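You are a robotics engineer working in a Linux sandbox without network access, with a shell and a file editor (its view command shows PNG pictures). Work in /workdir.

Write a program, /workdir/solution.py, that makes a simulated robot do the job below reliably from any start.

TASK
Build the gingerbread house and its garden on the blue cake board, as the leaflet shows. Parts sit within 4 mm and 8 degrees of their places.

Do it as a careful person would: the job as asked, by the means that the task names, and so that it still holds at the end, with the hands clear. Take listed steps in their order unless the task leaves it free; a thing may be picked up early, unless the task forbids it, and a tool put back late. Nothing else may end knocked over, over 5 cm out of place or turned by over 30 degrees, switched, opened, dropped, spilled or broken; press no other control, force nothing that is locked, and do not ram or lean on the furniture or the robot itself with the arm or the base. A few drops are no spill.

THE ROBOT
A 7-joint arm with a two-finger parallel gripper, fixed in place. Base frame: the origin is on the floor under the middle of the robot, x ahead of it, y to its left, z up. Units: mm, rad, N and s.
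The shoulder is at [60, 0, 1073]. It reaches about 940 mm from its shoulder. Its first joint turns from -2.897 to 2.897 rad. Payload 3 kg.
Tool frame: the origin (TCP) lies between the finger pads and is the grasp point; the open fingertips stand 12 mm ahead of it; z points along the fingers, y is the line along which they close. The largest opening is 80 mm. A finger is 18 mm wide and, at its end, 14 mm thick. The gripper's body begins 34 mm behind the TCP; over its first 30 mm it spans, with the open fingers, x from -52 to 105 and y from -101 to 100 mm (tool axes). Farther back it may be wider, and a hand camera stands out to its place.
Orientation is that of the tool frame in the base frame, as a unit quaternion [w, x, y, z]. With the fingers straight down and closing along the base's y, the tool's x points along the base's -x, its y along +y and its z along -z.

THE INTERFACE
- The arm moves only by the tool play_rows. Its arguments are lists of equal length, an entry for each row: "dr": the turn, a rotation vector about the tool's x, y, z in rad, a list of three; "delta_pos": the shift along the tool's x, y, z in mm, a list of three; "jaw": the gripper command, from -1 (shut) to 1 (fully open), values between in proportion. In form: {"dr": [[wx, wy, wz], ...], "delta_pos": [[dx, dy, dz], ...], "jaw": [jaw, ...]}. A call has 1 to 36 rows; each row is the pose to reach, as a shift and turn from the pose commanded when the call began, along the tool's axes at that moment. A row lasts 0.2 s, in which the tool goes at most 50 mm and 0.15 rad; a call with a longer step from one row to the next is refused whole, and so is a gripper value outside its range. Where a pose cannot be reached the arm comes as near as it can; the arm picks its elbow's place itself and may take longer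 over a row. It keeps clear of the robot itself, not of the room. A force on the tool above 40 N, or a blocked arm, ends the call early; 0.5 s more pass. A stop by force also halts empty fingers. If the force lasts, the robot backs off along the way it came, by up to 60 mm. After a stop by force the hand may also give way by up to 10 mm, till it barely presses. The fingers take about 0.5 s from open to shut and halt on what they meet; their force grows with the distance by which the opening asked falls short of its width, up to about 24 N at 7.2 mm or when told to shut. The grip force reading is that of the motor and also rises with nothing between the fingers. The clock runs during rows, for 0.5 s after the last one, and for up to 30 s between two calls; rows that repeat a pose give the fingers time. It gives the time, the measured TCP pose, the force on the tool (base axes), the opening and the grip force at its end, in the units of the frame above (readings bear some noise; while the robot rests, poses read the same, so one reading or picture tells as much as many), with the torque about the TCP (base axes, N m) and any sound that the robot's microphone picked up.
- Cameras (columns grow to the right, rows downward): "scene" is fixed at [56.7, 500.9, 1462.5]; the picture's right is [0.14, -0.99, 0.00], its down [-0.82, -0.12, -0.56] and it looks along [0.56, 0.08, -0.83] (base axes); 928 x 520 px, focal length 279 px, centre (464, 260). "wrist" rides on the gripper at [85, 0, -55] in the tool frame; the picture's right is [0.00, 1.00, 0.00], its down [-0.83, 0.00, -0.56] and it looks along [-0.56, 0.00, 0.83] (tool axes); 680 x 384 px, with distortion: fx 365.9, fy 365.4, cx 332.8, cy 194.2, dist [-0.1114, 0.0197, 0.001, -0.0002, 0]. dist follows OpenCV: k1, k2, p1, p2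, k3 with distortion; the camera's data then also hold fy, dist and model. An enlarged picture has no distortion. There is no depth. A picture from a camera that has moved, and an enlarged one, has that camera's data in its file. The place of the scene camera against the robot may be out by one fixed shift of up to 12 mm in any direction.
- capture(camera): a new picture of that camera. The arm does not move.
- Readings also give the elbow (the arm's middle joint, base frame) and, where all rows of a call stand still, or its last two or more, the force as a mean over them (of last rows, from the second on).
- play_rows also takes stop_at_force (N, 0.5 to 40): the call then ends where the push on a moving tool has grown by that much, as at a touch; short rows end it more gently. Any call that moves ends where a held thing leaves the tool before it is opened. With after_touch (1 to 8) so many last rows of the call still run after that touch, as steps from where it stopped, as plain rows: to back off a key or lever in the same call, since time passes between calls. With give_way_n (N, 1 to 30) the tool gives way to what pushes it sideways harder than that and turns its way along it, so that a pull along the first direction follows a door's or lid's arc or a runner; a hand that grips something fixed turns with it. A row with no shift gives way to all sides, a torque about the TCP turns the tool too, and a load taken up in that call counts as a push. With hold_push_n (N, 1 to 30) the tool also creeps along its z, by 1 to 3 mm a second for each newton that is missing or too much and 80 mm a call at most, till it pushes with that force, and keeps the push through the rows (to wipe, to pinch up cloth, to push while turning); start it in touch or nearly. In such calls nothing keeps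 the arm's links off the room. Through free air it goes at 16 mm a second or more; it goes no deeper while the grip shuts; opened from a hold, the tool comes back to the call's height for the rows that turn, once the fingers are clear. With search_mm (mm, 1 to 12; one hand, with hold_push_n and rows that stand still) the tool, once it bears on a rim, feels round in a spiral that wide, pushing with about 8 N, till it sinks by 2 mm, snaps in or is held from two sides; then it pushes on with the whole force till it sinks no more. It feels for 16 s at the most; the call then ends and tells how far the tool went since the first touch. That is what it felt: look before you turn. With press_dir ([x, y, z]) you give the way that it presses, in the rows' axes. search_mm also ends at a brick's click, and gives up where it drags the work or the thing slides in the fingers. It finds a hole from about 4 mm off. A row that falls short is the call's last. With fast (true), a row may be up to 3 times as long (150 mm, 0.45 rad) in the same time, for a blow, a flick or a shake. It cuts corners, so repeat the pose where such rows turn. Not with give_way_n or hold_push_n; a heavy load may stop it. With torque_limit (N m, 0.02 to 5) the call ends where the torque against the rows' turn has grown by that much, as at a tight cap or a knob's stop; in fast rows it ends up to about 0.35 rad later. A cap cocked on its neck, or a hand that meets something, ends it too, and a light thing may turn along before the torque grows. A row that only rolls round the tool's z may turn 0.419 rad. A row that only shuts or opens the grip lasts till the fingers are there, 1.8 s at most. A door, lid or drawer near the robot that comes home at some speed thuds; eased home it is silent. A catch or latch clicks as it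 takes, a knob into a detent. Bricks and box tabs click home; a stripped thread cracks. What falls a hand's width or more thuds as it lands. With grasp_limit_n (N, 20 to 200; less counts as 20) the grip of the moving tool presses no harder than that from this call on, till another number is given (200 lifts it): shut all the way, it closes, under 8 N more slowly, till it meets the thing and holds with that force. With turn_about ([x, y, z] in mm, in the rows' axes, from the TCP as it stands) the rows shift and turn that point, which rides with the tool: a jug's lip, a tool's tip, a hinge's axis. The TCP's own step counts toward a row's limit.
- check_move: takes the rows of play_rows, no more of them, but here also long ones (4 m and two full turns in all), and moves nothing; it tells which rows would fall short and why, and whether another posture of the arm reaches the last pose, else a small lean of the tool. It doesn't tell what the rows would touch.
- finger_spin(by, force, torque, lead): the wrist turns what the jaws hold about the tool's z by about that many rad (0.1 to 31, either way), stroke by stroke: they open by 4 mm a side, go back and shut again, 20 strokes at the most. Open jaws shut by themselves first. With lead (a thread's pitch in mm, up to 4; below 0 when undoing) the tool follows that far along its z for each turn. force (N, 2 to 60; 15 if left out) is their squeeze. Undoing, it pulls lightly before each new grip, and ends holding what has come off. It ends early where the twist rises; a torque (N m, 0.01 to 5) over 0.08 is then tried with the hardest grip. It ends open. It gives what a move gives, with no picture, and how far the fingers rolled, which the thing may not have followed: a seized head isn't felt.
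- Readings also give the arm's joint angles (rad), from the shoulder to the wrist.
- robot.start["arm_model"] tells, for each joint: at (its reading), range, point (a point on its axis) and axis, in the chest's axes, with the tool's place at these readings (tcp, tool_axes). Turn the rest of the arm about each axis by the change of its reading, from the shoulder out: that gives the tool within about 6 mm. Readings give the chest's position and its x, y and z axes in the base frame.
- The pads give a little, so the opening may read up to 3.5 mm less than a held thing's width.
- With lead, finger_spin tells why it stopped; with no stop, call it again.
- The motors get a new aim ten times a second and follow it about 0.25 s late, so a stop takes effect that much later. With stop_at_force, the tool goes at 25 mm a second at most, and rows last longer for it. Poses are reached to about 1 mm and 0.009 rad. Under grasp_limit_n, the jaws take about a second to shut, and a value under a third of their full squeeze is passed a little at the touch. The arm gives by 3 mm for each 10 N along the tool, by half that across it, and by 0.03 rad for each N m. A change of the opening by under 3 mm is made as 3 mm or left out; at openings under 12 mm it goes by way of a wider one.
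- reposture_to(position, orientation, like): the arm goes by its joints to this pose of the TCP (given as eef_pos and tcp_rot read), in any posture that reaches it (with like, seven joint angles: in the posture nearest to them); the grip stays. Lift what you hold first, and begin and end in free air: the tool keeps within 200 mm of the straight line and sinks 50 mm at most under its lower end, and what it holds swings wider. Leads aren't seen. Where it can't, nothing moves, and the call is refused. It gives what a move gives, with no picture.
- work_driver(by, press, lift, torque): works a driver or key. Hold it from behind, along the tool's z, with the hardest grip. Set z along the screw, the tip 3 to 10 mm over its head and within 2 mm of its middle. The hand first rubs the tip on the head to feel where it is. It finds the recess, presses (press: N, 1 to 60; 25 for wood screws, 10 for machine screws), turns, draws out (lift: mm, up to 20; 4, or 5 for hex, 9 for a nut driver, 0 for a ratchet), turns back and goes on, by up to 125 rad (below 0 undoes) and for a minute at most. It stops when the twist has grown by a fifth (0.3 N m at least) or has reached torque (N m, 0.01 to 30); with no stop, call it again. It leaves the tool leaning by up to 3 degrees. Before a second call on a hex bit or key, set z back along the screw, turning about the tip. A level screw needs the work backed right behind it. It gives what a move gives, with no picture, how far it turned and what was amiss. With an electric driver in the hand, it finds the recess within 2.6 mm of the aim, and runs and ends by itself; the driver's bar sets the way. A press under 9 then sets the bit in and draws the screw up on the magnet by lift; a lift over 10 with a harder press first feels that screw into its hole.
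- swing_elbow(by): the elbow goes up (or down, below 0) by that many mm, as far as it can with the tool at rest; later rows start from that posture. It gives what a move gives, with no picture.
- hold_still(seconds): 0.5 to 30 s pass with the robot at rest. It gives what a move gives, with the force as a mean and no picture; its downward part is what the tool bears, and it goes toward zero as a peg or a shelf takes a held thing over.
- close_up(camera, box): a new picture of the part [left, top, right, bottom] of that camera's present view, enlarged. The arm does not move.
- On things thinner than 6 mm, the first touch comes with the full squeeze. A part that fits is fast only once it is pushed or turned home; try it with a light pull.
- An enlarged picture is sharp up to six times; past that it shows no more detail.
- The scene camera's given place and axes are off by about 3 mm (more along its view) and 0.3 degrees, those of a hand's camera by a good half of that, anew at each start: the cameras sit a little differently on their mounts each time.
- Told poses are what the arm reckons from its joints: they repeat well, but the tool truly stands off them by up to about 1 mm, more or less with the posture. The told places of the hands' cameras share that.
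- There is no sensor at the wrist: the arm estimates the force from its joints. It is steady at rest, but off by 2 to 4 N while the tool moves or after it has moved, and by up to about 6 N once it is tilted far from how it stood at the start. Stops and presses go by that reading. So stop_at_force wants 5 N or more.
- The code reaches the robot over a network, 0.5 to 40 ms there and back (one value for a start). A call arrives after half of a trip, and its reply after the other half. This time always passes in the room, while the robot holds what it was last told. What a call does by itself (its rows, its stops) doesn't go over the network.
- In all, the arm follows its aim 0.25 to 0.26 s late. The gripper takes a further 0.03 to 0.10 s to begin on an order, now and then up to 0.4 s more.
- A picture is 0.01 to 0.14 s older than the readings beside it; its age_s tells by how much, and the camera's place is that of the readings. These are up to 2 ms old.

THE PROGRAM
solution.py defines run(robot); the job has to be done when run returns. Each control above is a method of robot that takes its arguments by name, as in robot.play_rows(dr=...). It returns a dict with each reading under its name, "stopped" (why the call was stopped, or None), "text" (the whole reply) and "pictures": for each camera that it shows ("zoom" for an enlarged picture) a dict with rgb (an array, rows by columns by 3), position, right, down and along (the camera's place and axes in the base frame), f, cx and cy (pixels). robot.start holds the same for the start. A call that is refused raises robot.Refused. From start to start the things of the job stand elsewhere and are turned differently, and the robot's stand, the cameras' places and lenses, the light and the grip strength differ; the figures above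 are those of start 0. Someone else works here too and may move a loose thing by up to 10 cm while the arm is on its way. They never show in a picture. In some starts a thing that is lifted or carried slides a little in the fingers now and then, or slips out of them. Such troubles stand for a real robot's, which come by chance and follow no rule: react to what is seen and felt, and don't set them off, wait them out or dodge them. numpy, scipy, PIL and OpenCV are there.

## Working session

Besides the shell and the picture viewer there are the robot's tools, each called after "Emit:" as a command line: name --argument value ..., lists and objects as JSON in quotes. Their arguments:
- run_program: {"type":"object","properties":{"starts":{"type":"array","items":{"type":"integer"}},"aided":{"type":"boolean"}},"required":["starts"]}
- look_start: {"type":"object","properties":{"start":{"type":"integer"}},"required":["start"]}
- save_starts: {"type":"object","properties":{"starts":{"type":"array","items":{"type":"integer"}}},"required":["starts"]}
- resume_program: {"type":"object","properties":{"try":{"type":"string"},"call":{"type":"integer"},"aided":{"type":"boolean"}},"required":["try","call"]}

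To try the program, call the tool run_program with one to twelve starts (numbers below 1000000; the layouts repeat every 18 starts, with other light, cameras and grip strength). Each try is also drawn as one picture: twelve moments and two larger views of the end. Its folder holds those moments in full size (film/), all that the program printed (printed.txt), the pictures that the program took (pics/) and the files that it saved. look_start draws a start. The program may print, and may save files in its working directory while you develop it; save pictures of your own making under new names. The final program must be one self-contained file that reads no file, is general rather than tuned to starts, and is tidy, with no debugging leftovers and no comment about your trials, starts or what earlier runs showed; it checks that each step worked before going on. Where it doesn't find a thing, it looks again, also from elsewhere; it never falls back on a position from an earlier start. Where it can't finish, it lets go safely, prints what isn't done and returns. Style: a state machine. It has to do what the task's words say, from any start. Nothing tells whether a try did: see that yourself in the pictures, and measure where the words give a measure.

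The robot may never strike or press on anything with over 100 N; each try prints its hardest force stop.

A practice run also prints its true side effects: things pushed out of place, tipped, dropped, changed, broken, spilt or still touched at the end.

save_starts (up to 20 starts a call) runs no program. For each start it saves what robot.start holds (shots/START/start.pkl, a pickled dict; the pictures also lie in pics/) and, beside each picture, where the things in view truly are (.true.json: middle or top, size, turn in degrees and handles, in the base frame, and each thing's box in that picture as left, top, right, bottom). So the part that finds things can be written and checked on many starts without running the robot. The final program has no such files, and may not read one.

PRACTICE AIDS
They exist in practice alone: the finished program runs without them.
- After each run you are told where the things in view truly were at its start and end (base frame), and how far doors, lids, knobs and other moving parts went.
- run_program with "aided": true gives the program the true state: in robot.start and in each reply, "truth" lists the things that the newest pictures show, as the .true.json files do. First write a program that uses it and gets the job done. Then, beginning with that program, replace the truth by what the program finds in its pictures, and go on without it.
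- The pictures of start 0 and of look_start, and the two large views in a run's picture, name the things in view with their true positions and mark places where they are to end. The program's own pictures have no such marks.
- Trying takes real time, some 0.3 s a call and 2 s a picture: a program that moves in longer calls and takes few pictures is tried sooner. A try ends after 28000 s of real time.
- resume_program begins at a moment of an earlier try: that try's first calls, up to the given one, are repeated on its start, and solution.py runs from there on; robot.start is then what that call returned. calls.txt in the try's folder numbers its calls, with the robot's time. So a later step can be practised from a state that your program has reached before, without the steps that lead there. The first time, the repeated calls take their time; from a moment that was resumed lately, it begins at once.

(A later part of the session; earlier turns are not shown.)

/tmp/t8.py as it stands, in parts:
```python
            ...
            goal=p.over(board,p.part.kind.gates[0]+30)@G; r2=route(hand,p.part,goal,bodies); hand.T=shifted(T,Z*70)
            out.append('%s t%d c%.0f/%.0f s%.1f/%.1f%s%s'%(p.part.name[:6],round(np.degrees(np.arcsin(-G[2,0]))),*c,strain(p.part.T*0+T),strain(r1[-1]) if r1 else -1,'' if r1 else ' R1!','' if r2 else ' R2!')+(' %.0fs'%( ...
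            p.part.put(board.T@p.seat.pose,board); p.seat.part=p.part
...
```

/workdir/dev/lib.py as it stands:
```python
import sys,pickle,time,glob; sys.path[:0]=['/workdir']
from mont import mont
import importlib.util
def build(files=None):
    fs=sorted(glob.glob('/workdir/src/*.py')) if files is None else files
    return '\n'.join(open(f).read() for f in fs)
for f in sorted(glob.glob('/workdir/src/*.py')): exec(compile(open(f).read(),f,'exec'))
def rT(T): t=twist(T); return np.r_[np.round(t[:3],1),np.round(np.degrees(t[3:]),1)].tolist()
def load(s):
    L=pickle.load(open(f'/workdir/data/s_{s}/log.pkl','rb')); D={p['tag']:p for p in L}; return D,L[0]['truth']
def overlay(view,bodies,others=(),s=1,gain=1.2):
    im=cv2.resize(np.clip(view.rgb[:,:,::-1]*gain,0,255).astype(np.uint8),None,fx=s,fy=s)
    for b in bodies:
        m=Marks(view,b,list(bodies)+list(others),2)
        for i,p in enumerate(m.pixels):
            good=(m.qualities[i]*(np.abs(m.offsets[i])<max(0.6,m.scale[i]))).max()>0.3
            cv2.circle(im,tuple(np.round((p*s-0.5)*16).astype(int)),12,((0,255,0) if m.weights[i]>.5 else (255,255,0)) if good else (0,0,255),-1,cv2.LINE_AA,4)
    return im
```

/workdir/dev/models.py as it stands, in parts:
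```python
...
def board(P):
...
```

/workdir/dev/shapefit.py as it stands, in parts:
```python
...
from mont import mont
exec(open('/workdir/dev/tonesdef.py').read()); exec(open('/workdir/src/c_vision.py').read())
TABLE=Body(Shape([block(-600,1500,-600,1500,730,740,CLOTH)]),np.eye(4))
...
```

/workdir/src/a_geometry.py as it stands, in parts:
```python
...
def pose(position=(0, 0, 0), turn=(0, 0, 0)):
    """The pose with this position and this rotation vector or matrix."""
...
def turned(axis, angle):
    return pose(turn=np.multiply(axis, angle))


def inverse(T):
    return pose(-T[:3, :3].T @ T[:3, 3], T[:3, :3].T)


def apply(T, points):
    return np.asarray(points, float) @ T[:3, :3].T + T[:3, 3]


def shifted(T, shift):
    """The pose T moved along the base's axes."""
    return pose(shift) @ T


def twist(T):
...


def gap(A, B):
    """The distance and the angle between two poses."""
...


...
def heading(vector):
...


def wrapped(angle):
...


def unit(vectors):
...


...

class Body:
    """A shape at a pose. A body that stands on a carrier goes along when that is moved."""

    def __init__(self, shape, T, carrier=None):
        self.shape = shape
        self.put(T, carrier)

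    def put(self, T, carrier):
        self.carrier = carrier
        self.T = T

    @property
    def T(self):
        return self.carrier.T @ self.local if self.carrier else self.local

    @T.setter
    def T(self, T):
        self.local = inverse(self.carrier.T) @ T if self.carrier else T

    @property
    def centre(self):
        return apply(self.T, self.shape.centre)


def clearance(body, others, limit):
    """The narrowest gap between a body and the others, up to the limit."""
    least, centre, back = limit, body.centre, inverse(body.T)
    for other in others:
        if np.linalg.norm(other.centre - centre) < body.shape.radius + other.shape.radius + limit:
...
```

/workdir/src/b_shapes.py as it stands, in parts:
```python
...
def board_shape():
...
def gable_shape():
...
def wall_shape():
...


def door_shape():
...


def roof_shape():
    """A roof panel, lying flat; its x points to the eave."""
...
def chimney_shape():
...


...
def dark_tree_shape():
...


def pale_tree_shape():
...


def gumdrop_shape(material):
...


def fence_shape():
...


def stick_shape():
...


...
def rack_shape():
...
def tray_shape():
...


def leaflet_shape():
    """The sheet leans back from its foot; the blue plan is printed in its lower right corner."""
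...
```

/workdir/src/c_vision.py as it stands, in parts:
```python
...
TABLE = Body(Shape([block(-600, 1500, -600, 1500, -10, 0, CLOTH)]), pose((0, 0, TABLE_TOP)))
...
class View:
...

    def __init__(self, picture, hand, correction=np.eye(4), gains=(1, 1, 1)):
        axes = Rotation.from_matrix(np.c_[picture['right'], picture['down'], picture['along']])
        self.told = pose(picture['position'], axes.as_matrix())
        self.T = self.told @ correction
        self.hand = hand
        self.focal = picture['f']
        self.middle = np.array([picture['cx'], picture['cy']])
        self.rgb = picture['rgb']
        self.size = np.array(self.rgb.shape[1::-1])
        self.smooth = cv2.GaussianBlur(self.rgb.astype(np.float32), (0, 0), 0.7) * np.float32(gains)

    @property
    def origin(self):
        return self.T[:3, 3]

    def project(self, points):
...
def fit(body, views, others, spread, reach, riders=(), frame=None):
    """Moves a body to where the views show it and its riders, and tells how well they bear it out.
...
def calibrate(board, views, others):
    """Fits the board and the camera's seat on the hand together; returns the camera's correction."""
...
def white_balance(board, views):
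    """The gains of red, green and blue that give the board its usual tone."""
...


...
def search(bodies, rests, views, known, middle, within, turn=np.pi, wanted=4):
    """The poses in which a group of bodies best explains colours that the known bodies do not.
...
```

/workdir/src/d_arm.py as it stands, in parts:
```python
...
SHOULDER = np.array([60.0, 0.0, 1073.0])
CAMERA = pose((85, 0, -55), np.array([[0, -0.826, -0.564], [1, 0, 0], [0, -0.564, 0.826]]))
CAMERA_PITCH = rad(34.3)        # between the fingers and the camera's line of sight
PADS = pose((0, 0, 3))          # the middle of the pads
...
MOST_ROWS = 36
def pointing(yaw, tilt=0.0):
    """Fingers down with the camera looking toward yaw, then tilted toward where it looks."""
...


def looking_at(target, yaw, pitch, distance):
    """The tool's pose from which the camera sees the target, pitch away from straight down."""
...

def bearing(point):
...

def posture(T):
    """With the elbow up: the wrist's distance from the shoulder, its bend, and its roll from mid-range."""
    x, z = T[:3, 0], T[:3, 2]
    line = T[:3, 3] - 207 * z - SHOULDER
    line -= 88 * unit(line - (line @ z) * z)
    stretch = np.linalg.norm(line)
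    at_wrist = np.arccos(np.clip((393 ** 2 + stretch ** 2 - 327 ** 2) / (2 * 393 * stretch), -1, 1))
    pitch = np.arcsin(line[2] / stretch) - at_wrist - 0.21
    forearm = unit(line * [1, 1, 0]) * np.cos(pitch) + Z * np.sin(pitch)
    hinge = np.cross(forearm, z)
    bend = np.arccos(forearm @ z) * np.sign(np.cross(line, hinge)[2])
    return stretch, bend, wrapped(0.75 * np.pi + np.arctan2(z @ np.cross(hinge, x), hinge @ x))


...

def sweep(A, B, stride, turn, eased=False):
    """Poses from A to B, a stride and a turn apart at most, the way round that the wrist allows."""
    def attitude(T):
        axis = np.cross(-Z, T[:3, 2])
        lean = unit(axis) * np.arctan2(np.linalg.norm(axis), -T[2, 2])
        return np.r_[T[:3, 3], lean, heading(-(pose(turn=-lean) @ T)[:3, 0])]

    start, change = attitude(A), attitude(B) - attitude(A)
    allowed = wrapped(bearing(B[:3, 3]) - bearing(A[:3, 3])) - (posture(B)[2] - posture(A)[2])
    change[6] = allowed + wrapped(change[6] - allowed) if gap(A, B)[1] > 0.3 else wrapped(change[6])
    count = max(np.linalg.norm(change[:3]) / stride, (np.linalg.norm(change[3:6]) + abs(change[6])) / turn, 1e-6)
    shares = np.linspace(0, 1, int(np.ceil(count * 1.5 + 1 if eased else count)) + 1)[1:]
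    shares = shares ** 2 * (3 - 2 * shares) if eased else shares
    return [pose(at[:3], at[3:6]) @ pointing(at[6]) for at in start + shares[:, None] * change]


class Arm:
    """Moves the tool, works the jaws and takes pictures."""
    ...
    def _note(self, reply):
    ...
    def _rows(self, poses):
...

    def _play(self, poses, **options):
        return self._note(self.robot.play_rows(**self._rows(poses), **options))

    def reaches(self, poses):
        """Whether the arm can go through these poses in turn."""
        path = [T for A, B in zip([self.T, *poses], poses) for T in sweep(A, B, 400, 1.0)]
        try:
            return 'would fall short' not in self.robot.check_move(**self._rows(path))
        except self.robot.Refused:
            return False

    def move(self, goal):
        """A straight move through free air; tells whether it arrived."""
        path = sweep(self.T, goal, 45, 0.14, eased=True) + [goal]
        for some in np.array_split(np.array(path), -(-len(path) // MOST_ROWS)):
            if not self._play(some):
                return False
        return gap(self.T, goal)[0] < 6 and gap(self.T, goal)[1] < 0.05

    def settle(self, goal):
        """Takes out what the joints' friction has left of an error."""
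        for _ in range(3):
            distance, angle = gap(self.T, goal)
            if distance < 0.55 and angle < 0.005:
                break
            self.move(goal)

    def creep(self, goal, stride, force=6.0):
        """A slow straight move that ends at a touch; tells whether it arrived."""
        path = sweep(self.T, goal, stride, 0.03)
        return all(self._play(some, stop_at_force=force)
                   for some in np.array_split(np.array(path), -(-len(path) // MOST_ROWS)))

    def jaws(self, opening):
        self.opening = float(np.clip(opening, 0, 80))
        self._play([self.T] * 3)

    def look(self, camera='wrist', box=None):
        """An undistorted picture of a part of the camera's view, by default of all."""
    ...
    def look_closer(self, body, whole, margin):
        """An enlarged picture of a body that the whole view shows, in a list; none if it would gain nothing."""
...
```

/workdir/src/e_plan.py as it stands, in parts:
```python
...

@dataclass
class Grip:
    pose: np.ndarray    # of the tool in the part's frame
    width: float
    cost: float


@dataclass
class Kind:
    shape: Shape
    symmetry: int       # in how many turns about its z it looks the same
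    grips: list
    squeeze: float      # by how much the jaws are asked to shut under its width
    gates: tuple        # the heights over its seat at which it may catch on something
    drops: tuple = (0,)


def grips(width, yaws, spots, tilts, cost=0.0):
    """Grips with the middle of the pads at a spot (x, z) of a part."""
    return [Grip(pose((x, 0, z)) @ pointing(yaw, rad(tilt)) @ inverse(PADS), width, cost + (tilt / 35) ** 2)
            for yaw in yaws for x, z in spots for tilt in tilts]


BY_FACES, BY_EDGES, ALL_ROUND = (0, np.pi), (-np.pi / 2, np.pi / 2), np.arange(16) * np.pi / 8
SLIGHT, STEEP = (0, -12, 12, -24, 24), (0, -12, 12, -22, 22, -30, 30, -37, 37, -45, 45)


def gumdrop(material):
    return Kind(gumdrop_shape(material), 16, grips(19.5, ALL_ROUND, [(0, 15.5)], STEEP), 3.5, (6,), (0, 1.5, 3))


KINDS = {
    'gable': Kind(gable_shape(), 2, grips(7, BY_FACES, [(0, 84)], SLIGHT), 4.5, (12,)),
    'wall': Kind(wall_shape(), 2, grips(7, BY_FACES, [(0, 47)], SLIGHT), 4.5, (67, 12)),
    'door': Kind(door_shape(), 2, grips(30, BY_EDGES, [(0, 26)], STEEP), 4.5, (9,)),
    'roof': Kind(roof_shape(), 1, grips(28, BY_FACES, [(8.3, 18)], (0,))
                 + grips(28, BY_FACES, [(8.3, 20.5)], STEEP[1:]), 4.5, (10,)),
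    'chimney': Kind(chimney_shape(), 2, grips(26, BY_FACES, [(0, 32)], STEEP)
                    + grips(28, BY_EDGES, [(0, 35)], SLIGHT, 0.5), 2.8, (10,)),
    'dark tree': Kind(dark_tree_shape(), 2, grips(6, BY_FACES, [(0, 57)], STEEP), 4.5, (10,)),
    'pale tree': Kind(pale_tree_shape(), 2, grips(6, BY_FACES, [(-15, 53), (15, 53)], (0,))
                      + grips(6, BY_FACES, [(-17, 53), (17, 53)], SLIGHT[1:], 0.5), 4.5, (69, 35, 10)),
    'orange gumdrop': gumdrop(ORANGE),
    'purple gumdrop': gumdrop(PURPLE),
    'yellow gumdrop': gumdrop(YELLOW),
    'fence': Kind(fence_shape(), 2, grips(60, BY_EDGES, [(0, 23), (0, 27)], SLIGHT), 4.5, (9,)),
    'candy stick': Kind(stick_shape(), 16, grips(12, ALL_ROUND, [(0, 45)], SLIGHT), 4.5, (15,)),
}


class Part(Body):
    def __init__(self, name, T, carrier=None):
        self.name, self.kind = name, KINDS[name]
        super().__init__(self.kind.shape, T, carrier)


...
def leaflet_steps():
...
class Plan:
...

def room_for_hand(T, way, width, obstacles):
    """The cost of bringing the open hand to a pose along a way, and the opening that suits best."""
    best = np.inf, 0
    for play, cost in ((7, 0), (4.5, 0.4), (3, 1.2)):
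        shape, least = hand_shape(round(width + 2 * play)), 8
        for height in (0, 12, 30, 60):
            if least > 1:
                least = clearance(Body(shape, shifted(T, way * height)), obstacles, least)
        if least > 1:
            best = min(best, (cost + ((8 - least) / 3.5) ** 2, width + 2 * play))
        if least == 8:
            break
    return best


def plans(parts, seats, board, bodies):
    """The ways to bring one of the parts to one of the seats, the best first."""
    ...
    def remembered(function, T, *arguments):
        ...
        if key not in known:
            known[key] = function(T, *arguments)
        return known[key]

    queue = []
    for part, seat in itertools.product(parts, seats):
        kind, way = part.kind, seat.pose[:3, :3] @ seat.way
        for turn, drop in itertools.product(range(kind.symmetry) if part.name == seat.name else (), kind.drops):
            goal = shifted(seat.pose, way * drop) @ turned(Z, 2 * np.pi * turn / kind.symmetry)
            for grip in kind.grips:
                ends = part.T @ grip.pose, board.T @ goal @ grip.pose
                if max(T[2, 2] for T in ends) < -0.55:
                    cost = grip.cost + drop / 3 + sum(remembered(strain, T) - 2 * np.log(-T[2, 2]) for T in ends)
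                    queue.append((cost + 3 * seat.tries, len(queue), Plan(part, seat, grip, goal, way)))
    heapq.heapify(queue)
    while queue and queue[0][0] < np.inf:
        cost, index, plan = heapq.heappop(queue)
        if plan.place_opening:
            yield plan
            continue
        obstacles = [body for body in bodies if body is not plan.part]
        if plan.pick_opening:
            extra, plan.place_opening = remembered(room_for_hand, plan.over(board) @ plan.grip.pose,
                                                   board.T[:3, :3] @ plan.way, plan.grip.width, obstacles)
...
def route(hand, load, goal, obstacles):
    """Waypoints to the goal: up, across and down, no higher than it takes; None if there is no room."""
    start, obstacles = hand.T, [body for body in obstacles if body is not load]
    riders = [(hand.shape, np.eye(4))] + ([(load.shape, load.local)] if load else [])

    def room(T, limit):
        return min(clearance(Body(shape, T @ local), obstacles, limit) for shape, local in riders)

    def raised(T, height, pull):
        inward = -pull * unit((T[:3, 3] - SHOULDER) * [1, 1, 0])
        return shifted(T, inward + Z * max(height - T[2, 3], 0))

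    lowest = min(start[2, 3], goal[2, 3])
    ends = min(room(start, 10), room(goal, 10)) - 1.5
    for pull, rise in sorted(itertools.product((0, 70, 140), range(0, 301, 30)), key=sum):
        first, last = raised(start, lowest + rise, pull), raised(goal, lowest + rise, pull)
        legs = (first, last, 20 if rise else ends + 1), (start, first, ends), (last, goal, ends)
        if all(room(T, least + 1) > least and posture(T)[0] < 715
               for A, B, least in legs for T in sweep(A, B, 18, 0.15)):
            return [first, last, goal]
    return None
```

```bash
cd /workdir; export OMP_NUM_THREADS=1; ls runs/007_start4 runs/007_start4/pics | head -30; df -h /workdir | tail -1; python3 - <<'E'
import re
p='/workdir/src/d_arm.py'; s=open(p).read()
old=s[s.index("    hinge = np.cross(forearm, z)\n"):s.index("def sweep(")]
new='''    level, hinge = unit(np.cross(Z, line)), np.cross(forearm, z)
    side = np.sign(hinge @ level)
    hinge = side * hinge + 0.1 * level
    roll = np.arctan2(z @ np.cross(hinge, x), hinge @ x)
    return stretch, side * np.arccos(forearm @ z), wrapped(0.75 * np.pi + roll)


def strain(T):
    """How awkward a pose is for the arm; infinite if it is out of the question."""
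    stretch, bend, roll = posture(T)
    if stretch > FULL_STRETCH or bend < -0.55 or abs(roll) > 2.7:
        return np.inf
    return (max(stretch - 650, 0) / 25) ** 2 + (max(0.45 - bend, 0) / 0.35) ** 2 + (max(abs(roll) - 2, 0) / 0.35) ** 2


'''
s=s.replace(old,new)
s=s.replace("CAMERA = pose(","FULL_STRETCH = 716.0            # from the shoulder to the wrist\nCAMERA = pose(",1)
open(p,'w').write(s)
p='/workdir/src/e_plan.py'; s=open(p).read()
old=s[s.index("def grips("):s.index("class Part(")]
new='''def grips(width, yaws, spots, tilts, cost=0.0):
    """Grips with the middle of the pads at spots of a part."""
    return [Grip(pose(spot) @ pointing(yaw, rad(tilt)) @ inverse(PADS), width, cost + (tilt / 35) ** 2)
            for yaw in yaws for spot in spots for tilt in tilts]


BY_FACES, BY_EDGES, ALL_ROUND = (0, np.pi), (-np.pi / 2, np.pi / 2), np.arange(16) * np.pi / 8
SLIGHT, STEEP = (0, -12, 12, -24, 24), (0, -12, 12, -22, 22, -30, 30, -37, 37, -45, 45)


def gumdrop(material):
    return Kind(gumdrop_shape(material), 16, grips(19.5, ALL_ROUND, [(0, 0, 15.5)], STEEP), 3.5, (6,), (0, 1.5, 3))


KINDS = {
    'gable': Kind(gable_shape(), 2, grips(7, BY_FACES, [(0, 0, 84)], SLIGHT)
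                  + grips(7, BY_FACES, [(-45, 0, 56), (45, 0, 56)], STEEP + (-55, 55), 2), 4.5, (12,)),
    'wall': Kind(wall_shape(), 2, grips(7, BY_FACES, [(0, 0, 47)], SLIGHT), 4.5, (67, 12)),
    'door': Kind(door_shape(), 2, grips(29.5, BY_EDGES, [(0, 0, 28)], STEEP)
                 + grips(29.5, BY_EDGES, [(0, -4, 33), (0, 4, 33)], STEEP, 1), 4.5, (9,)),
    'roof': Kind(roof_shape(), 1, grips(28, BY_FACES, [(8.3, 0, 18)], (0,))
                 + grips(28, BY_FACES, [(8.3, 0, 20.5)], STEEP[1:])
                 + grips(25, BY_EDGES, [(8.3, 0, 20.5)], STEEP, 0.5), 4.5, (10,)),
    'chimney': Kind(chimney_shape(), 2, grips(26, BY_FACES, [(0, 0, 32)], STEEP)
                    + grips(28, BY_EDGES, [(0, 0, 35)], STEEP, 1), 2.8, (10,)),
    'dark tree': Kind(dark_tree_shape(), 2, grips(6, BY_FACES, [(0, 0, 57)], STEEP), 4.5, (10,)),
    'pale tree': Kind(pale_tree_shape(), 2, grips(6, BY_FACES, [(-15, 0, 53), (15, 0, 53)], (0,))
                      + grips(6, BY_FACES, [(-17, 0, 53), (17, 0, 53)], SLIGHT[1:], 0.5), 4.5, (69, 35, 10)),
    'orange gumdrop': gumdrop(ORANGE),
    'purple gumdrop': gumdrop(PURPLE),
    'yellow gumdrop': gumdrop(YELLOW),
    'fence': Kind(fence_shape(), 2, grips(60, BY_EDGES, [(0, 0, 23), (0, 0, 27)], SLIGHT), 4.5, (9,)),
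    'candy stick': Kind(stick_shape(), 16, grips(12, ALL_ROUND, [(0, 0, 45)], SLIGHT), 4.5, (15,)),
}


'''
s=s.replace(old,new).replace("posture(T)[0] < 715","posture(T)[0] < FULL_STRETCH")
open(p,'w').write(s)
E
sed -i '3,6d' /tmp/t8.py; sed -i "s/out.append('%s t%d c%.0f\/%.0f s%.1f\/%.1f%s%s'%(p.part.name\[:6\],round(np.degrees(np.arcsin(-G\[2,0\]))),\*c,strain(p.part.T\*0+T),strain(r1\[-1\]) if r1 else -1,/out.append('%s t%d c%.0f\/%.0f s%.1f\/%.1f%s%s'%(p.part.name[:6],round(np.degrees(np.arcsin(-G[2,0]))),*c,strain(r1[-1]) if r1 else -1,strain(T),/" /tmp/t8.py; head -5 /tmp/t8.py; (python3 /tmp/t8.py 0 4 6 &  python3 /tmp/t8.py 10 14 15; wait)
```

```text
runs/007_start4:
calls.txt
film
film.png
log.pkl
pics
printed.txt
solution.py

runs/007_start4/pics:
000_scene.json
000_scene.png
000_wrist.json
000_wrist.png
027_zoom.json
027_zoom.png
039_zoom.json
039_zoom.png
052_zoom.json
052_zoom.png
064_zoom.json
064_zoom.png
078_zoom.json
078_zoom.png
090_zoom.json
090_zoom.png
103_zoom.json
103_zoom.png
/dev/vda        252G  2.1G   80G   3% /
import sys; sys.path[:0]=['/workdir/dev']
from lib import *
for s in map(int,sys.argv[1:]):
    corr,g,Ts=pickle.load(open(f'/tmp/sv{s}.pkl','rb'))
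    board=Body(board_shape(),Ts[1]); lf=Body(leaflet_shape(),Ts[2]); rack=Body(rack_shape(),Ts[3]); tray=Body(tray_shape(),Ts[-1])
10 39s gable t12 c9/9 s1.7/0.0 | gable t37 c9/9 s5.2/5.9 | wall t0 c9/7 s0.0/0.0 | wall t0 c7/7 s2.4/0.0 | door t-12 c9/8 s0.0/0.0 | roof t-30 c7/6 s4.1/0.0 | roof NOPLAN | chimne t12 c9/9 s0.1/0.0 | dark t t30 c9/6 s0.0/0.0 | dark t t12 c9/7 s0.0/3.9 | pale t t0 c9/3 s0.0/0.0 | pale t t12 c9/3 s0.0/0.9 | orange t-22 c3/3 s0.0/0.0 15s | yellow t12 c3/2 s0.0/0.0 11s | purple t22 c3/2 s0.0/0.0 6s | fence t0 c9/3 s0.0/0.0 | fence t0 c9/3 s0.0/1.1 | candy  t12 c9/8 s0.0/0.0 | candy  t0 c9/6 s0.0/0.0
14 46s gable t0 c9/9 s0.0/0.0 | gable t12 c9/9 s1.5/0.2 | wall t0 c9/7 s0.0/0.0 | wall t0 c7/7 s0.0/0.0 | door t-12 c9/8 s0.0/0.0 | roof t12 c9/9 s0.1/0.4 | roof t-30 c8/6 s0.0/0.1 | chimne t0 c9/9 s0.0/0.0 | dark t t-30 c9/6 s0.0/0.0 | dark t t-30 c9/6 s0.0/0.0 | pale t t0 c9/3 s0.0/0.0 | pale t t0 c9/3 s0.0/0.0 | purple t22 c3/2 s0.0/0.0 18s | orange t-22 c4/1 s0.0/0.0 13s | yellow t-22 c3/1 s0.0/0.0 7s | fence t0 c9/3 s0.0/0.0 | fence t0 c9/3 s0.0/0.0 | candy  t-12 c9/6 s0.0/0.0 | candy  t-12 c9/6 s0.0/0.1
15 50s gable t24 c9/9 s0.4/0.0 | gable t30 c6/9 s5.0/0.0 | wall t0 c9/7 s0.0/0.0 | wall t0 c7/7 s3.6/0.0 | door t-12 c9/8 s0.0/0.6 | roof t-12 c9/9 s0.0/0.0 | roof t12 c9/9 s0.8/0.0 | chimne t0 c9/9 s0.0/0.0 | dark t t22 c9/2 s0.0/0.8 | dark t t30 c9/6 s0.0/3.9 | pale t t0 c9/3 s0.0/0.0 | pale t t0 c9/3 s0.2/0.0 | purple t22 c3/2 s0.0/2.9 21s | orange t22 c4/1 s0.0/2.8 14s | yellow t22 c4/1 s0.0/2.8 7s | fence t0 c9/3 s0.0/0.0 | fence t0 c9/3 s0.0/0.0 | candy  t-12 c9/6 s0.0/0.0 | candy  t-12 c9/6 s0.0/0.0
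0 49s gable t0 c9/9 s0.0/0.0 | gable t0 c9/9 s0.0/0.0 | wall t0 c9/7 s0.0/0.0 | wall t0 c7/7 s0.0/0.0 | door t-12 c9/8 s0.0/1.2 | roof t-12 c9/9 s0.0/0.0 | roof t0 c9/9 s0.0/0.0 | chimne t-12 c9/8 s0.0/0.0 | dark t t22 c9/2 s0.1/3.5 | dark t t22 c9/2 s0.1/4.1 | pale t t0 c9/3 s0.0/0.0 | pale t t0 c9/3 s0.0/0.1 | purple t22 c5/2 s0.8/5.3 21s | orange t22 c4/1 s0.0/4.8 14s | yellow t22 c4/1 s0.0/5.6 7s | fence t0 c9/3 s0.0/0.3 | fence t0 c9/3 s0.0/0.6 | candy  t-12 c9/6 s0.0/0.0 | candy  t-12 c9/6 s0.0/0.0
4 47s gable t0 c9/9 s0.0/0.0 | gable t12 c9/9 s0.0/0.0 | wall t0 c9/7 s0.0/0.0 | wall t0 c7/7 s0.0/0.0 | door t-12 c9/8 s0.0/3.1 | roof t-12 c9/9 s0.0/0.0 | roof t0 c9/9 s0.0/0.0 | chimne t0 c9/9 s0.0/0.0 | dark t t22 c8/2 s0.0/3.8 | dark t t22 c9/2 s0.0/4.0 | pale t t0 c9/3 s0.0/0.0 | pale t t0 c9/3 s0.0/0.1 | yellow t22 c4/1 s0.0/6.0 19s | orange t22 c4/1 s0.0/5.9 13s | purple t22 c2/2 s0.0/6.2 6s | fence t0 c9/3 s0.0/0.5 | fence t0 c9/3 s0.0/0.6 | candy  t-12 c9/6 s0.0/0.0 | candy  t-12 c9/6 s0.0/0.0
6 44s gable t24 c9/9 s0.7/0.0 | gable NOPLAN | wall t0 c9/9 s0.0/0.0 | wall t12 c2/9 s0.2/0.9 | door t-12 c9/8 s0.0/0.7 | roof t-12 c9/9 s0.0/0.0 | roof t12 c9/9 s0.8/0.0 | chimne t0 c9/9 s0.0/0.0 | dark t t22 c9/2 s0.0/0.9 | dark t t30 c9/6 s0.0/4.1 | pale t t0 c9/3 s0.0/0.0 | pale t t0 c9/3 s0.0/0.0 | purple t22 c3/2 s0.0/3.1 18s | yellow t22 c4/1 s0.0/3.0 12s | orange t22 c3/1 s0.0/2.9 6s | fence t0 c9/3 s0.0/0.0 | fence t0 c9/3 s0.0/0.0 | candy  t-12 c9/6 s0.0/0.0 | candy  t-12 c9/6 s0.0/0.0
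```

```bash
cd /workdir; export OMP_NUM_THREADS=1; python3 - <<'E'
p='/workdir/src/c_vision.py'; s=open(p).read()
old=s[s.index("    def __init__(self, picture, hand, correction"):s.index("    @property\n    def origin")]
new='''    def __init__(self, picture, hand, correction=np.eye(4), gains=(1, 1, 1)):
        axes = Rotation.from_matrix(np.c_[picture['right'], picture['down'], picture['along']])
        self.told = pose(picture['position'], axes.as_matrix())
        self.hand = hand
        self.focal = picture['f']
        self.middle = np.array([picture['cx'], picture['cy']])
        self.rgb = picture['rgb']
        self.size = np.array(self.rgb.shape[1::-1])
        self.adjust(correction, gains)

    def adjust(self, correction, gains):
        self.T = self.told @ correction
        self.smooth = cv2.GaussianBlur(self.rgb.astype(np.float32), (0, 0), 0.7) * np.float32(gains)

'''
s=s.replace(old,new); open(p,'w').write(s)

p='/workdir/src/a_geometry.py'; s=open(p).read()
s=s.replace('''class Body:
    """A shape at a pose. A body that stands on a carrier goes along when that is moved."""

    def __init__(self, shape, T, carrier=None):''','''NOWHERE = pose((0, 0, -5000))


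class Body:
    """A shape at a pose. A body that stands on a carrier goes along when that is moved."""

    def __init__(self, shape, T=NOWHERE, carrier=None):''')
s=s.replace('''        return apply(self.T, self.shape.centre)

''','''        return apply(self.T, self.shape.centre)

    @property
    def found(self):
        return self.T[2, 3] > 0

''',1)
open(p,'w').write(s)

p='/workdir/src/d_arm.py'; s=open(p).read()
old=s[s.index("    def _play("):s.index("    def settle(")]
new='''    def _play(self, poses, **options):
        return all(self._note(self.robot.play_rows(**self._rows(some), **options))
                   for some in np.array_split(np.array(poses), -(-len(poses) // MOST_ROWS)))

    def _through(self, goals, *pace):
        return [T for A, B in zip([self.T, *goals], goals) for T in sweep(A, B, *pace)]

    def reaches(self, *goals):
        """Whether the arm can go through these poses in turn."""
        try:
            return 'would fall short' not in self.robot.check_move(**self._rows(self._through(goals, 400, 1.0)))
        except self.robot.Refused:
            return False

    def move(self, *goals):
        """Straight moves through free air; tells whether the arm arrived."""
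        free = self._play(self._through(goals, 45, 0.14, True))
        distance, angle = gap(self.T, goals[-1])
        return free and distance < 6 and angle < 0.05

'''
s=s.replace(old,new)
old=s[s.index("        path = sweep(self.T, goal, stride, 0.03)"):s.index("    def jaws(")]
s=s.replace(old,'''        return self._play(sweep(self.T, goal, stride, 0.03), stop_at_force=force)

''')
open(p,'w').write(s)

p='/workdir/src/e_plan.py'; s=open(p).read()
s=s.replace("    def __init__(self, name, T, carrier=None):\n        self.name","    def __init__(self, name, T=NOWHERE, carrier=None):\n        self.name")
open(p,'w').write(s)
E
cat > src/f_table.py <<'E'

# ------------------------------------------------------------------------------ the table

LOOSE_PARTS = ('roof', 'roof', 'chimney', 'orange gumdrop', 'purple gumdrop', 'yellow gumdrop')
SEEN = 0.42     # the support from which a fit is believed


def levelled(T, height):
    return pose((*T[:2, 3], height), Z * heading(T[:3, 0]))


class Table:
    """What stands on the table and where, as far as the pictures have shown it."""

    def __init__(self):
        self.board, self.leaflet = Body(board_shape()), Body(leaflet_shape())
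        self.rack, self.tray = Body(rack_shape()), Body(tray_shape())
        self.levels = {self.board: PLATE_TOP, self.leaflet: TABLE_TOP, self.rack: PLATE_TOP, self.tray: TABLE_TOP}
        self.parts = [Part(name, NOWHERE @ pose((x, y, 0)), self.rack)
                      for name, (_, _, places) in RACK_SLOTS.items() for x, y in places]
        self.parts += [Part(name) for name in LOOSE_PARTS]
        self.bodies = [TABLE, *self.levels, *self.parts]

    def riders(self, body):
        return [part for part in self.parts if part.carrier is body]

    def locate(self, body, views, middle, within):
        """Searches the views for a body within a distance of a point; tells whether it is there."""
        group = [body, *self.riders(body)]
        known = [other for other in self.bodies if other not in group]
        rest, turn = pose((0, 0, self.levels.get(body, TABLE_TOP + 2))), np.pi
        if body is self.leaflet:
            rest, turn = rest @ turned(Z, bearing(middle) - np.pi / 2), 0.7
        spread = (8, 8, 0, 0, 0, 0.08) if body in self.levels else (5, 5, 2, 0, 0, 0.1)
        found = [(0, NOWHERE)]
        for merit, body.T in search(group, [rest], views, known, middle, within, turn):
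            support = fit(body, views, known, spread, np.clip(body.shape.radius / 7, 6, 20), group[1:])
            if support > SEEN:
                found.append((support * merit, body.T))
        body.T = max(found, key=lambda pair: pair[0])[1]
        return body.found

    def follow(self, body, views, reach=4):
        """Refits the board, the rack or the tray; tells whether it is where it was taken to be."""
        before = body.T = levelled(body.T, self.levels[body])
        spread = (reach / 2, reach / 2, 0.5, 0.001, 0.001, reach / 300)
        if fit(body, views, self.bodies, spread, reach, self.riders(body)) < SEEN:
            body.T = before
            return False
        return True

    def refit(self, part, views, spread, reach, frame=None):
        """Refits a part; tells whether it is where it was taken to be."""
        before = part.T
        if fit(part, views, self.bodies, spread, reach, frame=frame) < SEEN:
            part.T = before
            return False
        return True

    def refit_loose(self, part, views):
        """Refits a loose part, which stands level unless it rests on a rim."""
        if not self.refit(part, views, (3, 3, 2, 0.06, 0.06, 0.08), 6):
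            return False
        free = part.T
        part.T = levelled(free, min(TABLE_TOP, TRAY_FLOOR, key=lambda level: abs(level - free[2, 3])))
        if free[2, 2] < np.cos(0.07) or not self.refit(part, views, (1, 1, 0.5, 0.003, 0.003, 0.04), 3):
            part.T = free
        return True
E
cat > src/g_job.py <<'E'

# ------------------------------------------------------------------------------ the job

HOVER = 70.0        # over a grip, for the look before and after
MOST_TRIES = 4      # for each seat
NUDGES = [(0, 0), (0, 0), *[(r * np.cos(a), r * np.sin(a)) for r in (0.8, 1.6) for a in np.arange(6) * 2.1 + r]]


class Job:
    """The state machine: each state is a method that returns the next one."""

    def __init__(self, robot):
        self.arm, self.table, self.steps = Arm(robot), Table(), leaflet_steps()
        self.plan = None
        self.views = []

    def run(self):
        state = self.find_board
        while state:
            state = state()

    # -- helpers

    @property
    def load(self):
        return next(iter(self.table.riders(self.arm.hand)), None)

    def travel(self, goal):
        """Goes to a pose round everything that is known; tells whether the arm arrived."""
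        path = route(self.arm.hand, self.load, goal, self.table.bodies)
        return bool(path) and self.arm.reaches(*path) and self.arm.move(*path)

    def view_of(self, target, swing=0.0, pitch=0.35, distance=440):
        """A picture of a point in a list, which is empty if the arm cannot get there."""
        arrived = self.travel(looking_at(target, bearing(target) + swing, pitch, distance))
        return [self.arm.look()] if arrived else []

    def look_at(self, body, margin=8):
        """The whole view from where the hand is, and an enlarged one of a body."""
        whole = self.arm.look()
        return [whole, *self.arm.look_closer(body, whole, margin)]

    def holding(self):
        return self.arm.width > self.arm.opening + 0.4 * self.plan.part.kind.squeeze

    # -- states that find things

    def find_board(self):
        arm, table = self.arm, self.table
        table.locate(table.board, [arm.look('scene')], SHOULDER, 1200)
        arm.move(shifted(arm.T, Z * max(1100 - arm.T[2, 3], 0)))
        guesses = [table.board.centre] * table.board.found
        guesses += [around_shoulder(angle, 580) for angle in bearing(arm.T[:3, 3]) + np.arange(0, -3, -0.6)]
        for guess in guesses:
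            self.views = self.view_of(guess)
            if self.views and table.locate(table.board, self.views, guess, 600):
                arm.gains = white_balance(table.board, self.views)
                self.views[0].adjust(arm.correction, arm.gains)
                return self.find_leaflet
        return self.finish

    def find_leaflet(self):
        table, middle = self.table, self.table.board.centre
        behind = around_shoulder(bearing(middle), radius(middle) + 220) + Z * 130
        for swing in (0, 0.4, -0.4):
            if table.locate(table.leaflet, self.views + self.view_of(behind, swing, 1.0, 480), middle, 450):
                break
        return self.calibrate_camera

    def calibrate_camera(self):
        arm, table = self.arm, self.table
        close = [view for swing, pitch in ((1.1, 0.6), (0, 0.1), (-1.1, 0.6))
                 for view in self.view_of(table.board.centre, swing, pitch, 260)]
        if not table.follow(table.board, self.views + close, 10):
            return self.find_board
        arm.correction = calibrate(table.board, self.views + close, table.bodies)
        return self.survey

    def survey(self):
        table, middle = self.table, self.table.board.centre
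        for swing, farther in ((0.6, 0), (0.9, 0), (0.4, 150), (0.3, -150)):
            missing = [body for body in (table.rack, *table.riders(None), table.tray) if not body.found]
            if not missing:
                break
            for side in (-1, 1):
                self.views += self.view_of(around_shoulder(bearing(middle) + side * swing, radius(middle) + farther))
            for body in missing:
                table.locate(body, self.views, middle, 600)
        return self.choose

    # -- states that move a part

    def choose(self):
        arm, table = self.arm, self.table
        seats = next(filter(None, ([seat for seat in step if not seat.part] for step in self.steps)), None)
        if not seats:
            return self.finish
        parts = [part for part in table.parts if part.found and part.carrier is not table.board]
        seats = [seat for seat in seats if seat.tries < MOST_TRIES]
        for plan in itertools.islice(plans(parts, seats, table.board, table.bodies), 60):
            place = [plan.over(table.board, height) @ plan.grip.pose for height in (HOVER, 0)]
            if arm.reaches(plan.pick(HOVER), plan.pick(), plan.pick(HOVER), *place):
                self.plan = plan
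                return self.approach
        return self.finish

    def approach(self):
        arm, table, plan, part = self.arm, self.table, self.plan, self.plan.part
        plan.seat.tries += 1
        arm.jaws(plan.pick_opening)
        if not self.travel(plan.pick(HOVER)):
            return self.choose
        expected, views = part.T, self.look_at(part)
        if part.carrier:
            seen = table.follow(part.carrier, views, 6) and table.refit(part, views, (1, 1, 0.1, 0.01, 0.002, 0.02), 3)
        else:
            seen = table.refit_loose(part, views)
        if not seen:
            return self.seek
        if np.linalg.norm(part.T[:3, 3] - expected[:3, 3]) > 8:
            return self.choose
        self.views = views
        return self.grasp

    def seek(self):
        table, part = self.table, self.plan.part
        body = part.carrier or part
        middle, views = body.centre, []
        for swing in (0, 0.9, -0.9):
            views += self.view_of(middle, swing, 0.3, 380)
            if views and table.locate(body, views, middle, 350):
                break
        return self.choose

    def grasp(self):
        arm, table, plan, part = self.arm, self.table, self.plan, self.plan.part
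        arm.move(plan.pick(plan.depth + 8))
        views = self.views + self.look_at(part)
        if not (table.refit(part, views, (0.7, 0.7, 0.2, 0.005, 0.002, 0.01), 2.5) if part.carrier
                else table.refit_loose(part, views)):
            return self.seek
        arm.settle(plan.pick(plan.depth + 8))
        if arm.creep(plan.pick(), 3):
            arm.settle(plan.pick())
            arm.jaws(plan.grip.width - part.kind.squeeze)
            if self.holding() and arm.width < plan.grip.width + 3:
                # The pads centre and square the part; its other errors stay.
                error = twist(inverse(plan.pick()) @ arm.T) * [1, 0, 1, 0, 1, 0]
                part.put(arm.T @ inverse(plan.grip.pose @ pose(error[:3], error[3:])), arm.hand)
                return self.lift
            arm.jaws(plan.pick_opening)
        arm.move(shifted(arm.T, Z * HOVER))
        return self.choose

    def lift(self):
        arm = self.arm
        arm.creep(shifted(arm.T, Z * 16), 3, 10)
        arm.move(shifted(arm.T, Z * 25))
        return self.carry if self.holding() else self.lost

    def target(self, height, nudge=(0, 0)):
        """The tool's pose that holds the part at a height over its seat."""
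        return self.plan.over(self.table.board, height) @ pose((*nudge, 0)) @ inverse(self.load.local)

    def height(self):
        """How high the part in the hand is over its seat."""
        return (inverse(self.plan.over(self.table.board)) @ self.load.T)[2, 3]

    def aim(self):
        """Refits the board and the part in the hand to fresh pictures; tells whether both were seen."""
        arm, table, part = self.arm, self.table, self.load
        views = self.look_at(Body(part.shape, self.plan.over(table.board)), 12)
        return (table.follow(table.board, views)
                and table.refit(part, views, (0.5, 0.3, 0.5, 0.004, 0.01, 0.004), 2.5, arm.T))

    def carry(self):
        high = self.plan.part.kind.gates[0] + 25
        arrived = self.travel(self.target(high))
        if not self.holding():
            return self.lost
        if not arrived:
            return self.finish
        self.aim()
        return self.insert

    def insert(self):
        arm, gates = self.arm, self.plan.part.kind.gates
        for gate in gates:
            for nudge in NUDGES:
                arm.creep(self.target(gate + 3), 4, 8)
                self.aim()
                arm.settle(self.target(gate + 3, nudge))
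                below = gate - 4 if gate > gates[-1] else -self.plan.press
                arm.creep(self.target(below, nudge), 1.5)
                if not self.holding():
                    return self.lost
                if self.height() < max(below, 0) + 1.8:
                    break
            else:
                return self.finish
        return self.release

    def release(self):
        arm, table, plan = self.arm, self.table, self.plan
        arm.jaws(plan.place_opening)
        plan.part.put(plan.seated(table.board), table.board)
        way = table.board.T[:3, :3] @ plan.way
        arm.creep(shifted(arm.T, way * (plan.depth + 5)), 4, 8)
        arm.move(shifted(arm.T, way * (HOVER - plan.depth - 5)))
        return self.check

    def check(self):
        table, plan, part = self.table, self.plan, self.plan.part
        views = self.look_at(part)
        table.follow(table.board, views)
        table.refit(part, views, (1.5, 1.5, 1.5, 0.03, 0.03, 0.03), 4)
        plan.seat.part = part
        return self.choose

    def lost(self):
        return self.finish

    def finish(self):
        open_seats = [seat.name for step in self.steps for seat in step if not seat.part]
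        print('Not done: ' + ', '.join(open_seats) if open_seats else 'The house and its garden are built.')


def run(robot):
    Job(robot).run()
E
python3 - <<'E'
p='/workdir/src/d_arm.py'; s=open(p).read()
s=s.replace('''def posture(T):''','''def radius(point):
    return np.linalg.norm((point - SHOULDER)[:2])


def around_shoulder(angle, distance):
    """The point of the table at this bearing and radius."""
    return np.r_[SHOULDER[:2] + distance * np.array([np.cos(angle), np.sin(angle)]), PLATE_TOP]


def posture(T):''',1)
open(p,'w').write(s)
p='/workdir/src/e_plan.py'; s=open(p).read()
old=s[s.index("@dataclass\nclass Plan"):s.index("def room_for_hand")]
new='''@dataclass
class Plan:
    part: Part
    seat: Seat
    grip: Grip
    goal: np.ndarray    # the part's pose on the board when it is seated
    way: np.ndarray     # on the board
    drop: float         # how far over its seat it is let go
    pick_opening: float = 0.0
    place_opening: float = 0.0

    @property
    def depth(self):
        """How far the fingertips reach down past the part's top."""
        return self.part.shape.corners[:, 2].max() - self.grip.pose[2, 3] + 15

    @property
    def press(self):
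        return 0.0 if self.drop else 1.2

    def pick(self, height=0.0):
        return shifted(self.part.T @ self.grip.pose, Z * height)

    def over(self, board, height=0.0):
        """The part's pose at a height over the place where it is let go."""
        return board.T @ shifted(self.goal, self.way * (self.drop + height))

    def seated(self, board):
        return board.T @ self.goal


'''
s=s.replace(old,new)
old=s[s.index("            goal = shifted(seat.pose, way * drop)"):s.index("    heapq.heapify")]
new='''            for grip in kind.grips:
                plan = Plan(part, seat, grip, seat.pose @ turned(Z, 2 * np.pi * turn / kind.symmetry), way, drop)
                ends = plan.pick(), plan.over(board) @ grip.pose
                if max(T[2, 2] for T in ends) < -0.55:
                    cost = grip.cost + drop / 3 + sum(remembered(strain, T) - 2 * np.log(-T[2, 2]) for T in ends)
                    queue.append((cost + 3 * seat.tries, len(queue), plan))
'''
s=s.replace(old,new)
open(p,'w').write(s)
E
python3 - <<'E'
import pickle
L=pickle.load(open('/workdir/data/s_3/log.pkl','rb')); print(L[0]['truth'][:3])
E
cat runs/007_start4/pics/027_zoom.json; head -30 runs/007_start4/calls.txt | cut -c1-150
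```

```text
[{'name': 'cake board', 'centre': [477.0, 347.0, 754.0], 'size': [290.0, 230.0, 28.0], 'yaw': -44.0, 'tilt': 0, 'foot_top_z': [740.0, 768.0]}, {'name': 'gingerbread gable', 'centre': [325.0, 592.0, 802.0], 'size': [154.0, 7.0, 105.0], 'yaw': -44.0, 'tilt': 0, 'foot_top_z': [750.0, 855.0]}, {'name': 'gingerbread wall', 'centre': [233.0, 607.0, 779.0], 'size': [74.0, 7.0, 58.0], 'yaw': -44.0, 'tilt': 0, 'foot_top_z': [750.0, 808.0]}]
{"position": [315.2, 596.1, 951.9], "right": [-0.7545, -0.6563, -0.0036], "down": [-0.5442, 0.6223, 0.5626], "along": [-0.367, 0.4264, -0.8267], "f": 320.4, "cx": 331.2, "cy": 195.6, "age_s": 0.105}1 2.3 s play_rows
2 3.0 s play_rows
3 3.8 s play_rows
4 4.5 s play_rows
5 5.2 s play_rows
6 5.9 s play_rows
7 6.7 s play_rows
8 7.4 s play_rows
9 8.1 s play_rows
10 8.8 s play_rows
11 9.6 s play_rows
12 10.3 s play_rows
13 11.0 s play_rows
14 11.7 s play_rows
15 12.4 s play_rows
16 12.5 s check_move
17 12.5 s check_move
18 15.8 s play_rows
19 17.3 s play_rows
20 19.0 s play_rows
21 20.3 s play_rows
22 22.1 s play_rows
23 22.1 s close_up
24 23.4 s play_rows
25 25.2 s play_rows
26 26.6 s play_rows
27 28.1 s play_rows
28 29.6 s play_rows
29 31.1 s play_rows
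30 32.9 s play_rows
```

```bash
cd /workdir; export OMP_NUM_THREADS=1; python3 - <<'E'
import pickle,glob
for f in sorted(glob.glob('/workdir/shots/*/start.pkl'))[:20]:
    st=pickle.load(open(f,'rb')); print(f.split('/')[-2],st['chest position'],st['arm_model']['point'][0],st['eef_pos'],end=' | ')
print(st.keys())
E
cat > dev/wrap.py <<'E'

# ======================= development wrapper =======================
import pickle as _pk, time as _time, traceback as _tb, base64 as _b64
_LOG, _CUR = [], {'call': 0, 'state': '', 'truth': None, 'job': None, 'time': 0}
def _r(T): t = twist(T); return '[%.1f %.1f %.1f|%.1f %.1f %.1f]' % (*t[:3], *np.degrees(t[3:]))
def _name(b):
    t = _CUR['job'].table
    return getattr(b, 'name', None) or {id(t.board): 'board', id(t.rack): 'rack', id(t.tray): 'tray', id(t.leaflet): 'leaflet'}.get(id(b), '?')
def _say(*a):
    _LOG.append(('say', ' '.join(str(x) for x in a)))
class _Proxy:
    def __init__(self, robot): self.r, self.start, self.Refused = robot, robot.start, robot.Refused
    def __getattr__(self, name):
        def call(**k):
            _CUR['call'] += 1; t = _time.time()
            try: rep = getattr(self.r, name)(**k)
            except self.r.Refused as e:
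                _say('   REFUSED', name, str(e)[:200]); raise
            if rep.get('truth'): _CUR['truth'] = rep['truth']
            _CUR['time'] = rep.get('time_s', _CUR['time'])
            _LOG.append(('call', _CUR['call'], name, k, {a: b for a, b in rep.items() if a != 'pictures'}, _time.time() - t))
            if name == 'check_move':
                if 'would fall short' in rep: _say('   short', str(rep['would fall short'])[:160])
            elif name != 'close_up':
                _say('   #%d %s n%d d%s f%s w%.1f g%.0f %s' % (_CUR['call'], name[:4], len(k.get('jaw', [])), np.round(k.get('delta_pos', [[0]])[-1], 1).tolist(), rep['force'], rep['width'], rep['grasp_force'], (rep['stopped'] or '')[:90] + str(rep.get('sound', '') or '')))
            return rep
        return call
def _snap(job):
    B = job.table.bodies; idx = {id(b): i for i, b in enumerate(B)}; idx[id(job.arm.hand)] = -1
    return [(b.local.copy(), idx[id(b.carrier)] if b.carrier else None, b.T.copy()) for b in B]
_look, _fit, _locate = Arm.look, fit, Table.locate
def _look2(self, camera='wrist', box=None):
    v = _look(self, camera, box); v.id = _CUR['call']
    _LOG.append(('view', v.id, v.T.copy(), v.focal, v.middle, self.T.copy(), self.width, self.gains, _CUR['state'], _snap(_CUR['job']), _CUR['truth']))
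    return v
Arm.look = _look2
def _truth_err(b):
    c = b.centre; best = min(_CUR['truth'] or [], key=lambda t: np.linalg.norm(c - t['centre']), default=None)
    if best is None or np.linalg.norm(c - best['centre']) > 12: return ''
    return ' err%s %.0f t%s' % (np.round(c - best['centre'], 1).tolist(), np.degrees(wrapped(2 * (heading(b.T[:3, 0]) - rad(best['yaw']))) / 2), best['tilt'])
def fit(body, views, others, spread, reach, riders=(), frame=None):
    before = body.T; s = _fit(body, views, others, spread, reach, riders, frame)
    if not _CUR.get('quiet'):
        F = before if frame is None else frame
        _say('  fit %s %s %.2f %s%s' % (_name(body), [v.id for v in views], s, _r(inverse(F) @ body.T @ inverse(before) @ F), _truth_err(body)))
        _LOG.append(('fit', _name(body), _CUR['job'].table.bodies.index(body), [v.id for v in views], s, before, np.array(spread), reach, frame, _snap(_CUR['job'])))
    _CUR['best'] = max(_CUR.get('best', 0), s)
    return s
def _locate2(self, body, *a, **k):
    _CUR['quiet'], _CUR['best'] = True, 0; ok = _locate(self, body, *a, **k); _CUR['quiet'] = False
    _say('  locate', _name(body), [v.id for v in a[0]], ok, '%.2f' % _CUR['best'], _r(body.T), _truth_err(body)); return ok
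Table.locate = _locate2
def _state(job):
    P = job.table.parts; S = [s for st in job.steps for s in st]; plan = job.plan
    d = dict(snap=_snap(job), seats=[(P.index(s.part) if s.part else None, s.tries) for s in S], corr=job.arm.correction, gains=job.arm.gains, opening=job.arm.opening, plan=None)
    if plan: d['plan'] = {**vars(plan), 'part': P.index(plan.part), 'seat': S.index(plan.seat), 'grip': vars(plan.grip)}
    return _pk.loads(_pk.dumps(d))
def _restore(job, d):
    B, P, S = job.table.bodies, job.table.parts, [s for st in job.steps for s in st]
    for b, (local, c, _) in zip(B, d['snap']): b.carrier, b.local = (None if c is None else job.arm.hand if c < 0 else B[c]), local
    for s, (p, n) in zip(S, d['seats']): s.part, s.tries = (None if p is None else P[p]), n
    job.arm.correction, job.arm.gains, job.arm.opening = d['corr'], d['gains'], d['opening']
    if d['plan']: p = d['plan']; job.plan = Plan(**{**p, 'part': P[p['part']], 'seat': S[p['seat']], 'grip': Grip(**p['grip'])})
def run(robot):
    job = _CUR['job'] = Job(_Proxy(robot)); state = job.find_board; t0 = _time.time(); _CUR['truth'] = robot.start.get('truth')
    if _RESUME:
        name, _CUR['call'], d = _pk.loads(_b64.b64decode(_RESUME)); _restore(job, d); state = getattr(job, name)
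    try:
        while state:
            n = _CUR['state'] = state.__name__; p = job.plan
            extra = ''
            if n == 'approach': extra = '%s grip %s open %.0f/%.0f drop %.1f try %d' % (p.part.name, _r(p.grip.pose @ inverse(pointing(0))), p.pick_opening, p.place_opening, p.drop, p.seat.tries)
            if n in ('release', 'check'): extra = p.part.name + ' off ' + _r(inverse(p.seated(job.table.board)) @ p.part.T)
            _say('%s @%d t%.0f real%.0f %s' % (n.upper(), _CUR['call'], _CUR['time'], _time.time() - t0, extra))
            _LOG.append(('state', n, _CUR['call'], _state(job)))
            if n == 'choose' and sum(bool(s.part) for st in job.steps for s in st) >= _STOP: break
            state = state()
    except Exception:
        print(_tb.format_exc()[-900:]); _say(_tb.format_exc())
    finally:
        _LOG.append(('state', 'end', _CUR['call'], _state(job)))
        _pk.dump(_LOG, open('log.pkl', 'wb')); open('trace.txt', 'w').write('\n'.join(e[1] for e in _LOG if e[0] == 'say') + '\n')
        print('real %.0f s, sim %.0f s, calls %d' % (_time.time() - t0, _CUR['time'], _CUR['call']))
E
cat > dev/mk.py <<'E'
"""mk.py final | dev [stop=N] [resume=RUN:CALL]"""
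import sys,glob,pickle,base64
src='\n'.join(open(f).read() for f in sorted(glob.glob('/workdir/src/*.py')))
opt=dict(a.split('=') for a in sys.argv[2:])
if sys.argv[1]=='dev':
    res=''
    if 'resume' in opt:
        run,call=opt['resume'].split(':'); L=pickle.load(open(glob.glob(f'/workdir/runs/{run}*/log.pkl')[0],'rb'))
        ev=[e for e in L if e[0]=='state' and e[2]==int(call)]; e=ev[int(opt.get('k',0))]
        res=base64.b64encode(pickle.dumps((opt.get('state',e[1]),e[2],e[3]))).decode(); print('resume at',e[1])
    src+=open('/workdir/dev/wrap.py').read()+f'\n_STOP={opt.get("stop",99)}\n_RESUME={res!r}\n'
    if 'extra' in opt: src+=open(opt['extra']).read()
open('/workdir/solution.py','w').write(src); compile(src,'s','exec'); print(len(src.splitlines()),'lines')
E
python3 dev/mk.py dev stop=5; python3 -m pyflakes solution.py 2>&1 | head; python3 -c "
import time; t=time.time(); exec(open('/workdir/solution.py').read()); Table(); print(time.time()-t)"
```

```text
0 [-0.0, 0.0, 1073.0] [60.0, 0.0, 0.0] [-48.8, 382.4, 1053.6] | 1 [0.0, -0.1, 1072.9] [60.0, 0.0, 0.0] [404.2, 267.8, 1052.9] | 10 [-0.1, 0.0, 1073.0] [60.0, 0.0, 0.0] [448.0, 270.5, 1044.0] | 11 [-0.1, -0.2, 1073.0] [60.0, 0.0, 0.0] [473.4, 106.7, 1034.5] | 12 [0.1, -0.0, 1073.0] [60.0, 0.0, 0.0] [352.0, 378.4, 1086.7] | 13 [0.0, 0.0, 1073.0] [60.0, 0.0, 0.0] [90.7, 455.1, 1004.0] | 14 [0.1, 0.1, 1072.7] [60.0, 0.0, 0.0] [61.5, 494.6, 993.7] | 15 [0.0, 0.1, 1073.0] [60.0, 0.0, 0.0] [425.8, 363.6, 994.8] | 16 [0.1, 0.0, 1073.1] [60.0, 0.0, 0.0] [119.1, 439.1, 1003.4] | 17 [0.1, -0.1, 1073.1] [60.0, 0.0, 0.0] [298.3, 408.6, 1017.4] | 2 [0.0, 0.1, 1072.9] [60.0, 0.0, 0.0] [343.2, 442.4, 1072.3] | 3 [-0.1, 0.1, 1073.1] [60.0, 0.0, 0.0] [79.0, 505.1, 1003.5] | 4 [0.0, -0.2, 1072.9] [60.0, 0.0, 0.0] [415.3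, 257.6, 1059.7] | 5 [0.2, -0.0, 1072.9] [60.0, 0.0, 0.0] [350.8, 436.6, 1029.9] | 6 [-0.1, 0.0, 1073.0] [60.0, 0.0, 0.0] [114.5, 461.7, 1022.2] | 7 [-0.1, 0.0, 1073.0] [60.0, 0.0, 0.0] [448.3, 203.1, 1034.1] | 8 [-0.1, 0.2, 1072.9] [60.0, 0.0, 0.0] [-7.7, 406.7, 1052.1] | 9 [0.1, 0.0, 1072.9] [60.0, 0.0, 0.0] [392.2, 399.6, 1008.6] | dict_keys(['stopped', 'text', 'time_s', 'eef_pos', 'tcp_rot', 'force', 'torque', 'width', 'grasp_force', 'joint angles', 'elbow', 'chest position', 'chest axes', 'pictures', 'arm_model'])
1538 lines
python3.13: No module named pyflakes
0.44477081298828125
```

```bash
cd /workdir; python3 dev/mk.py dev
```

```text
1538 lines
```

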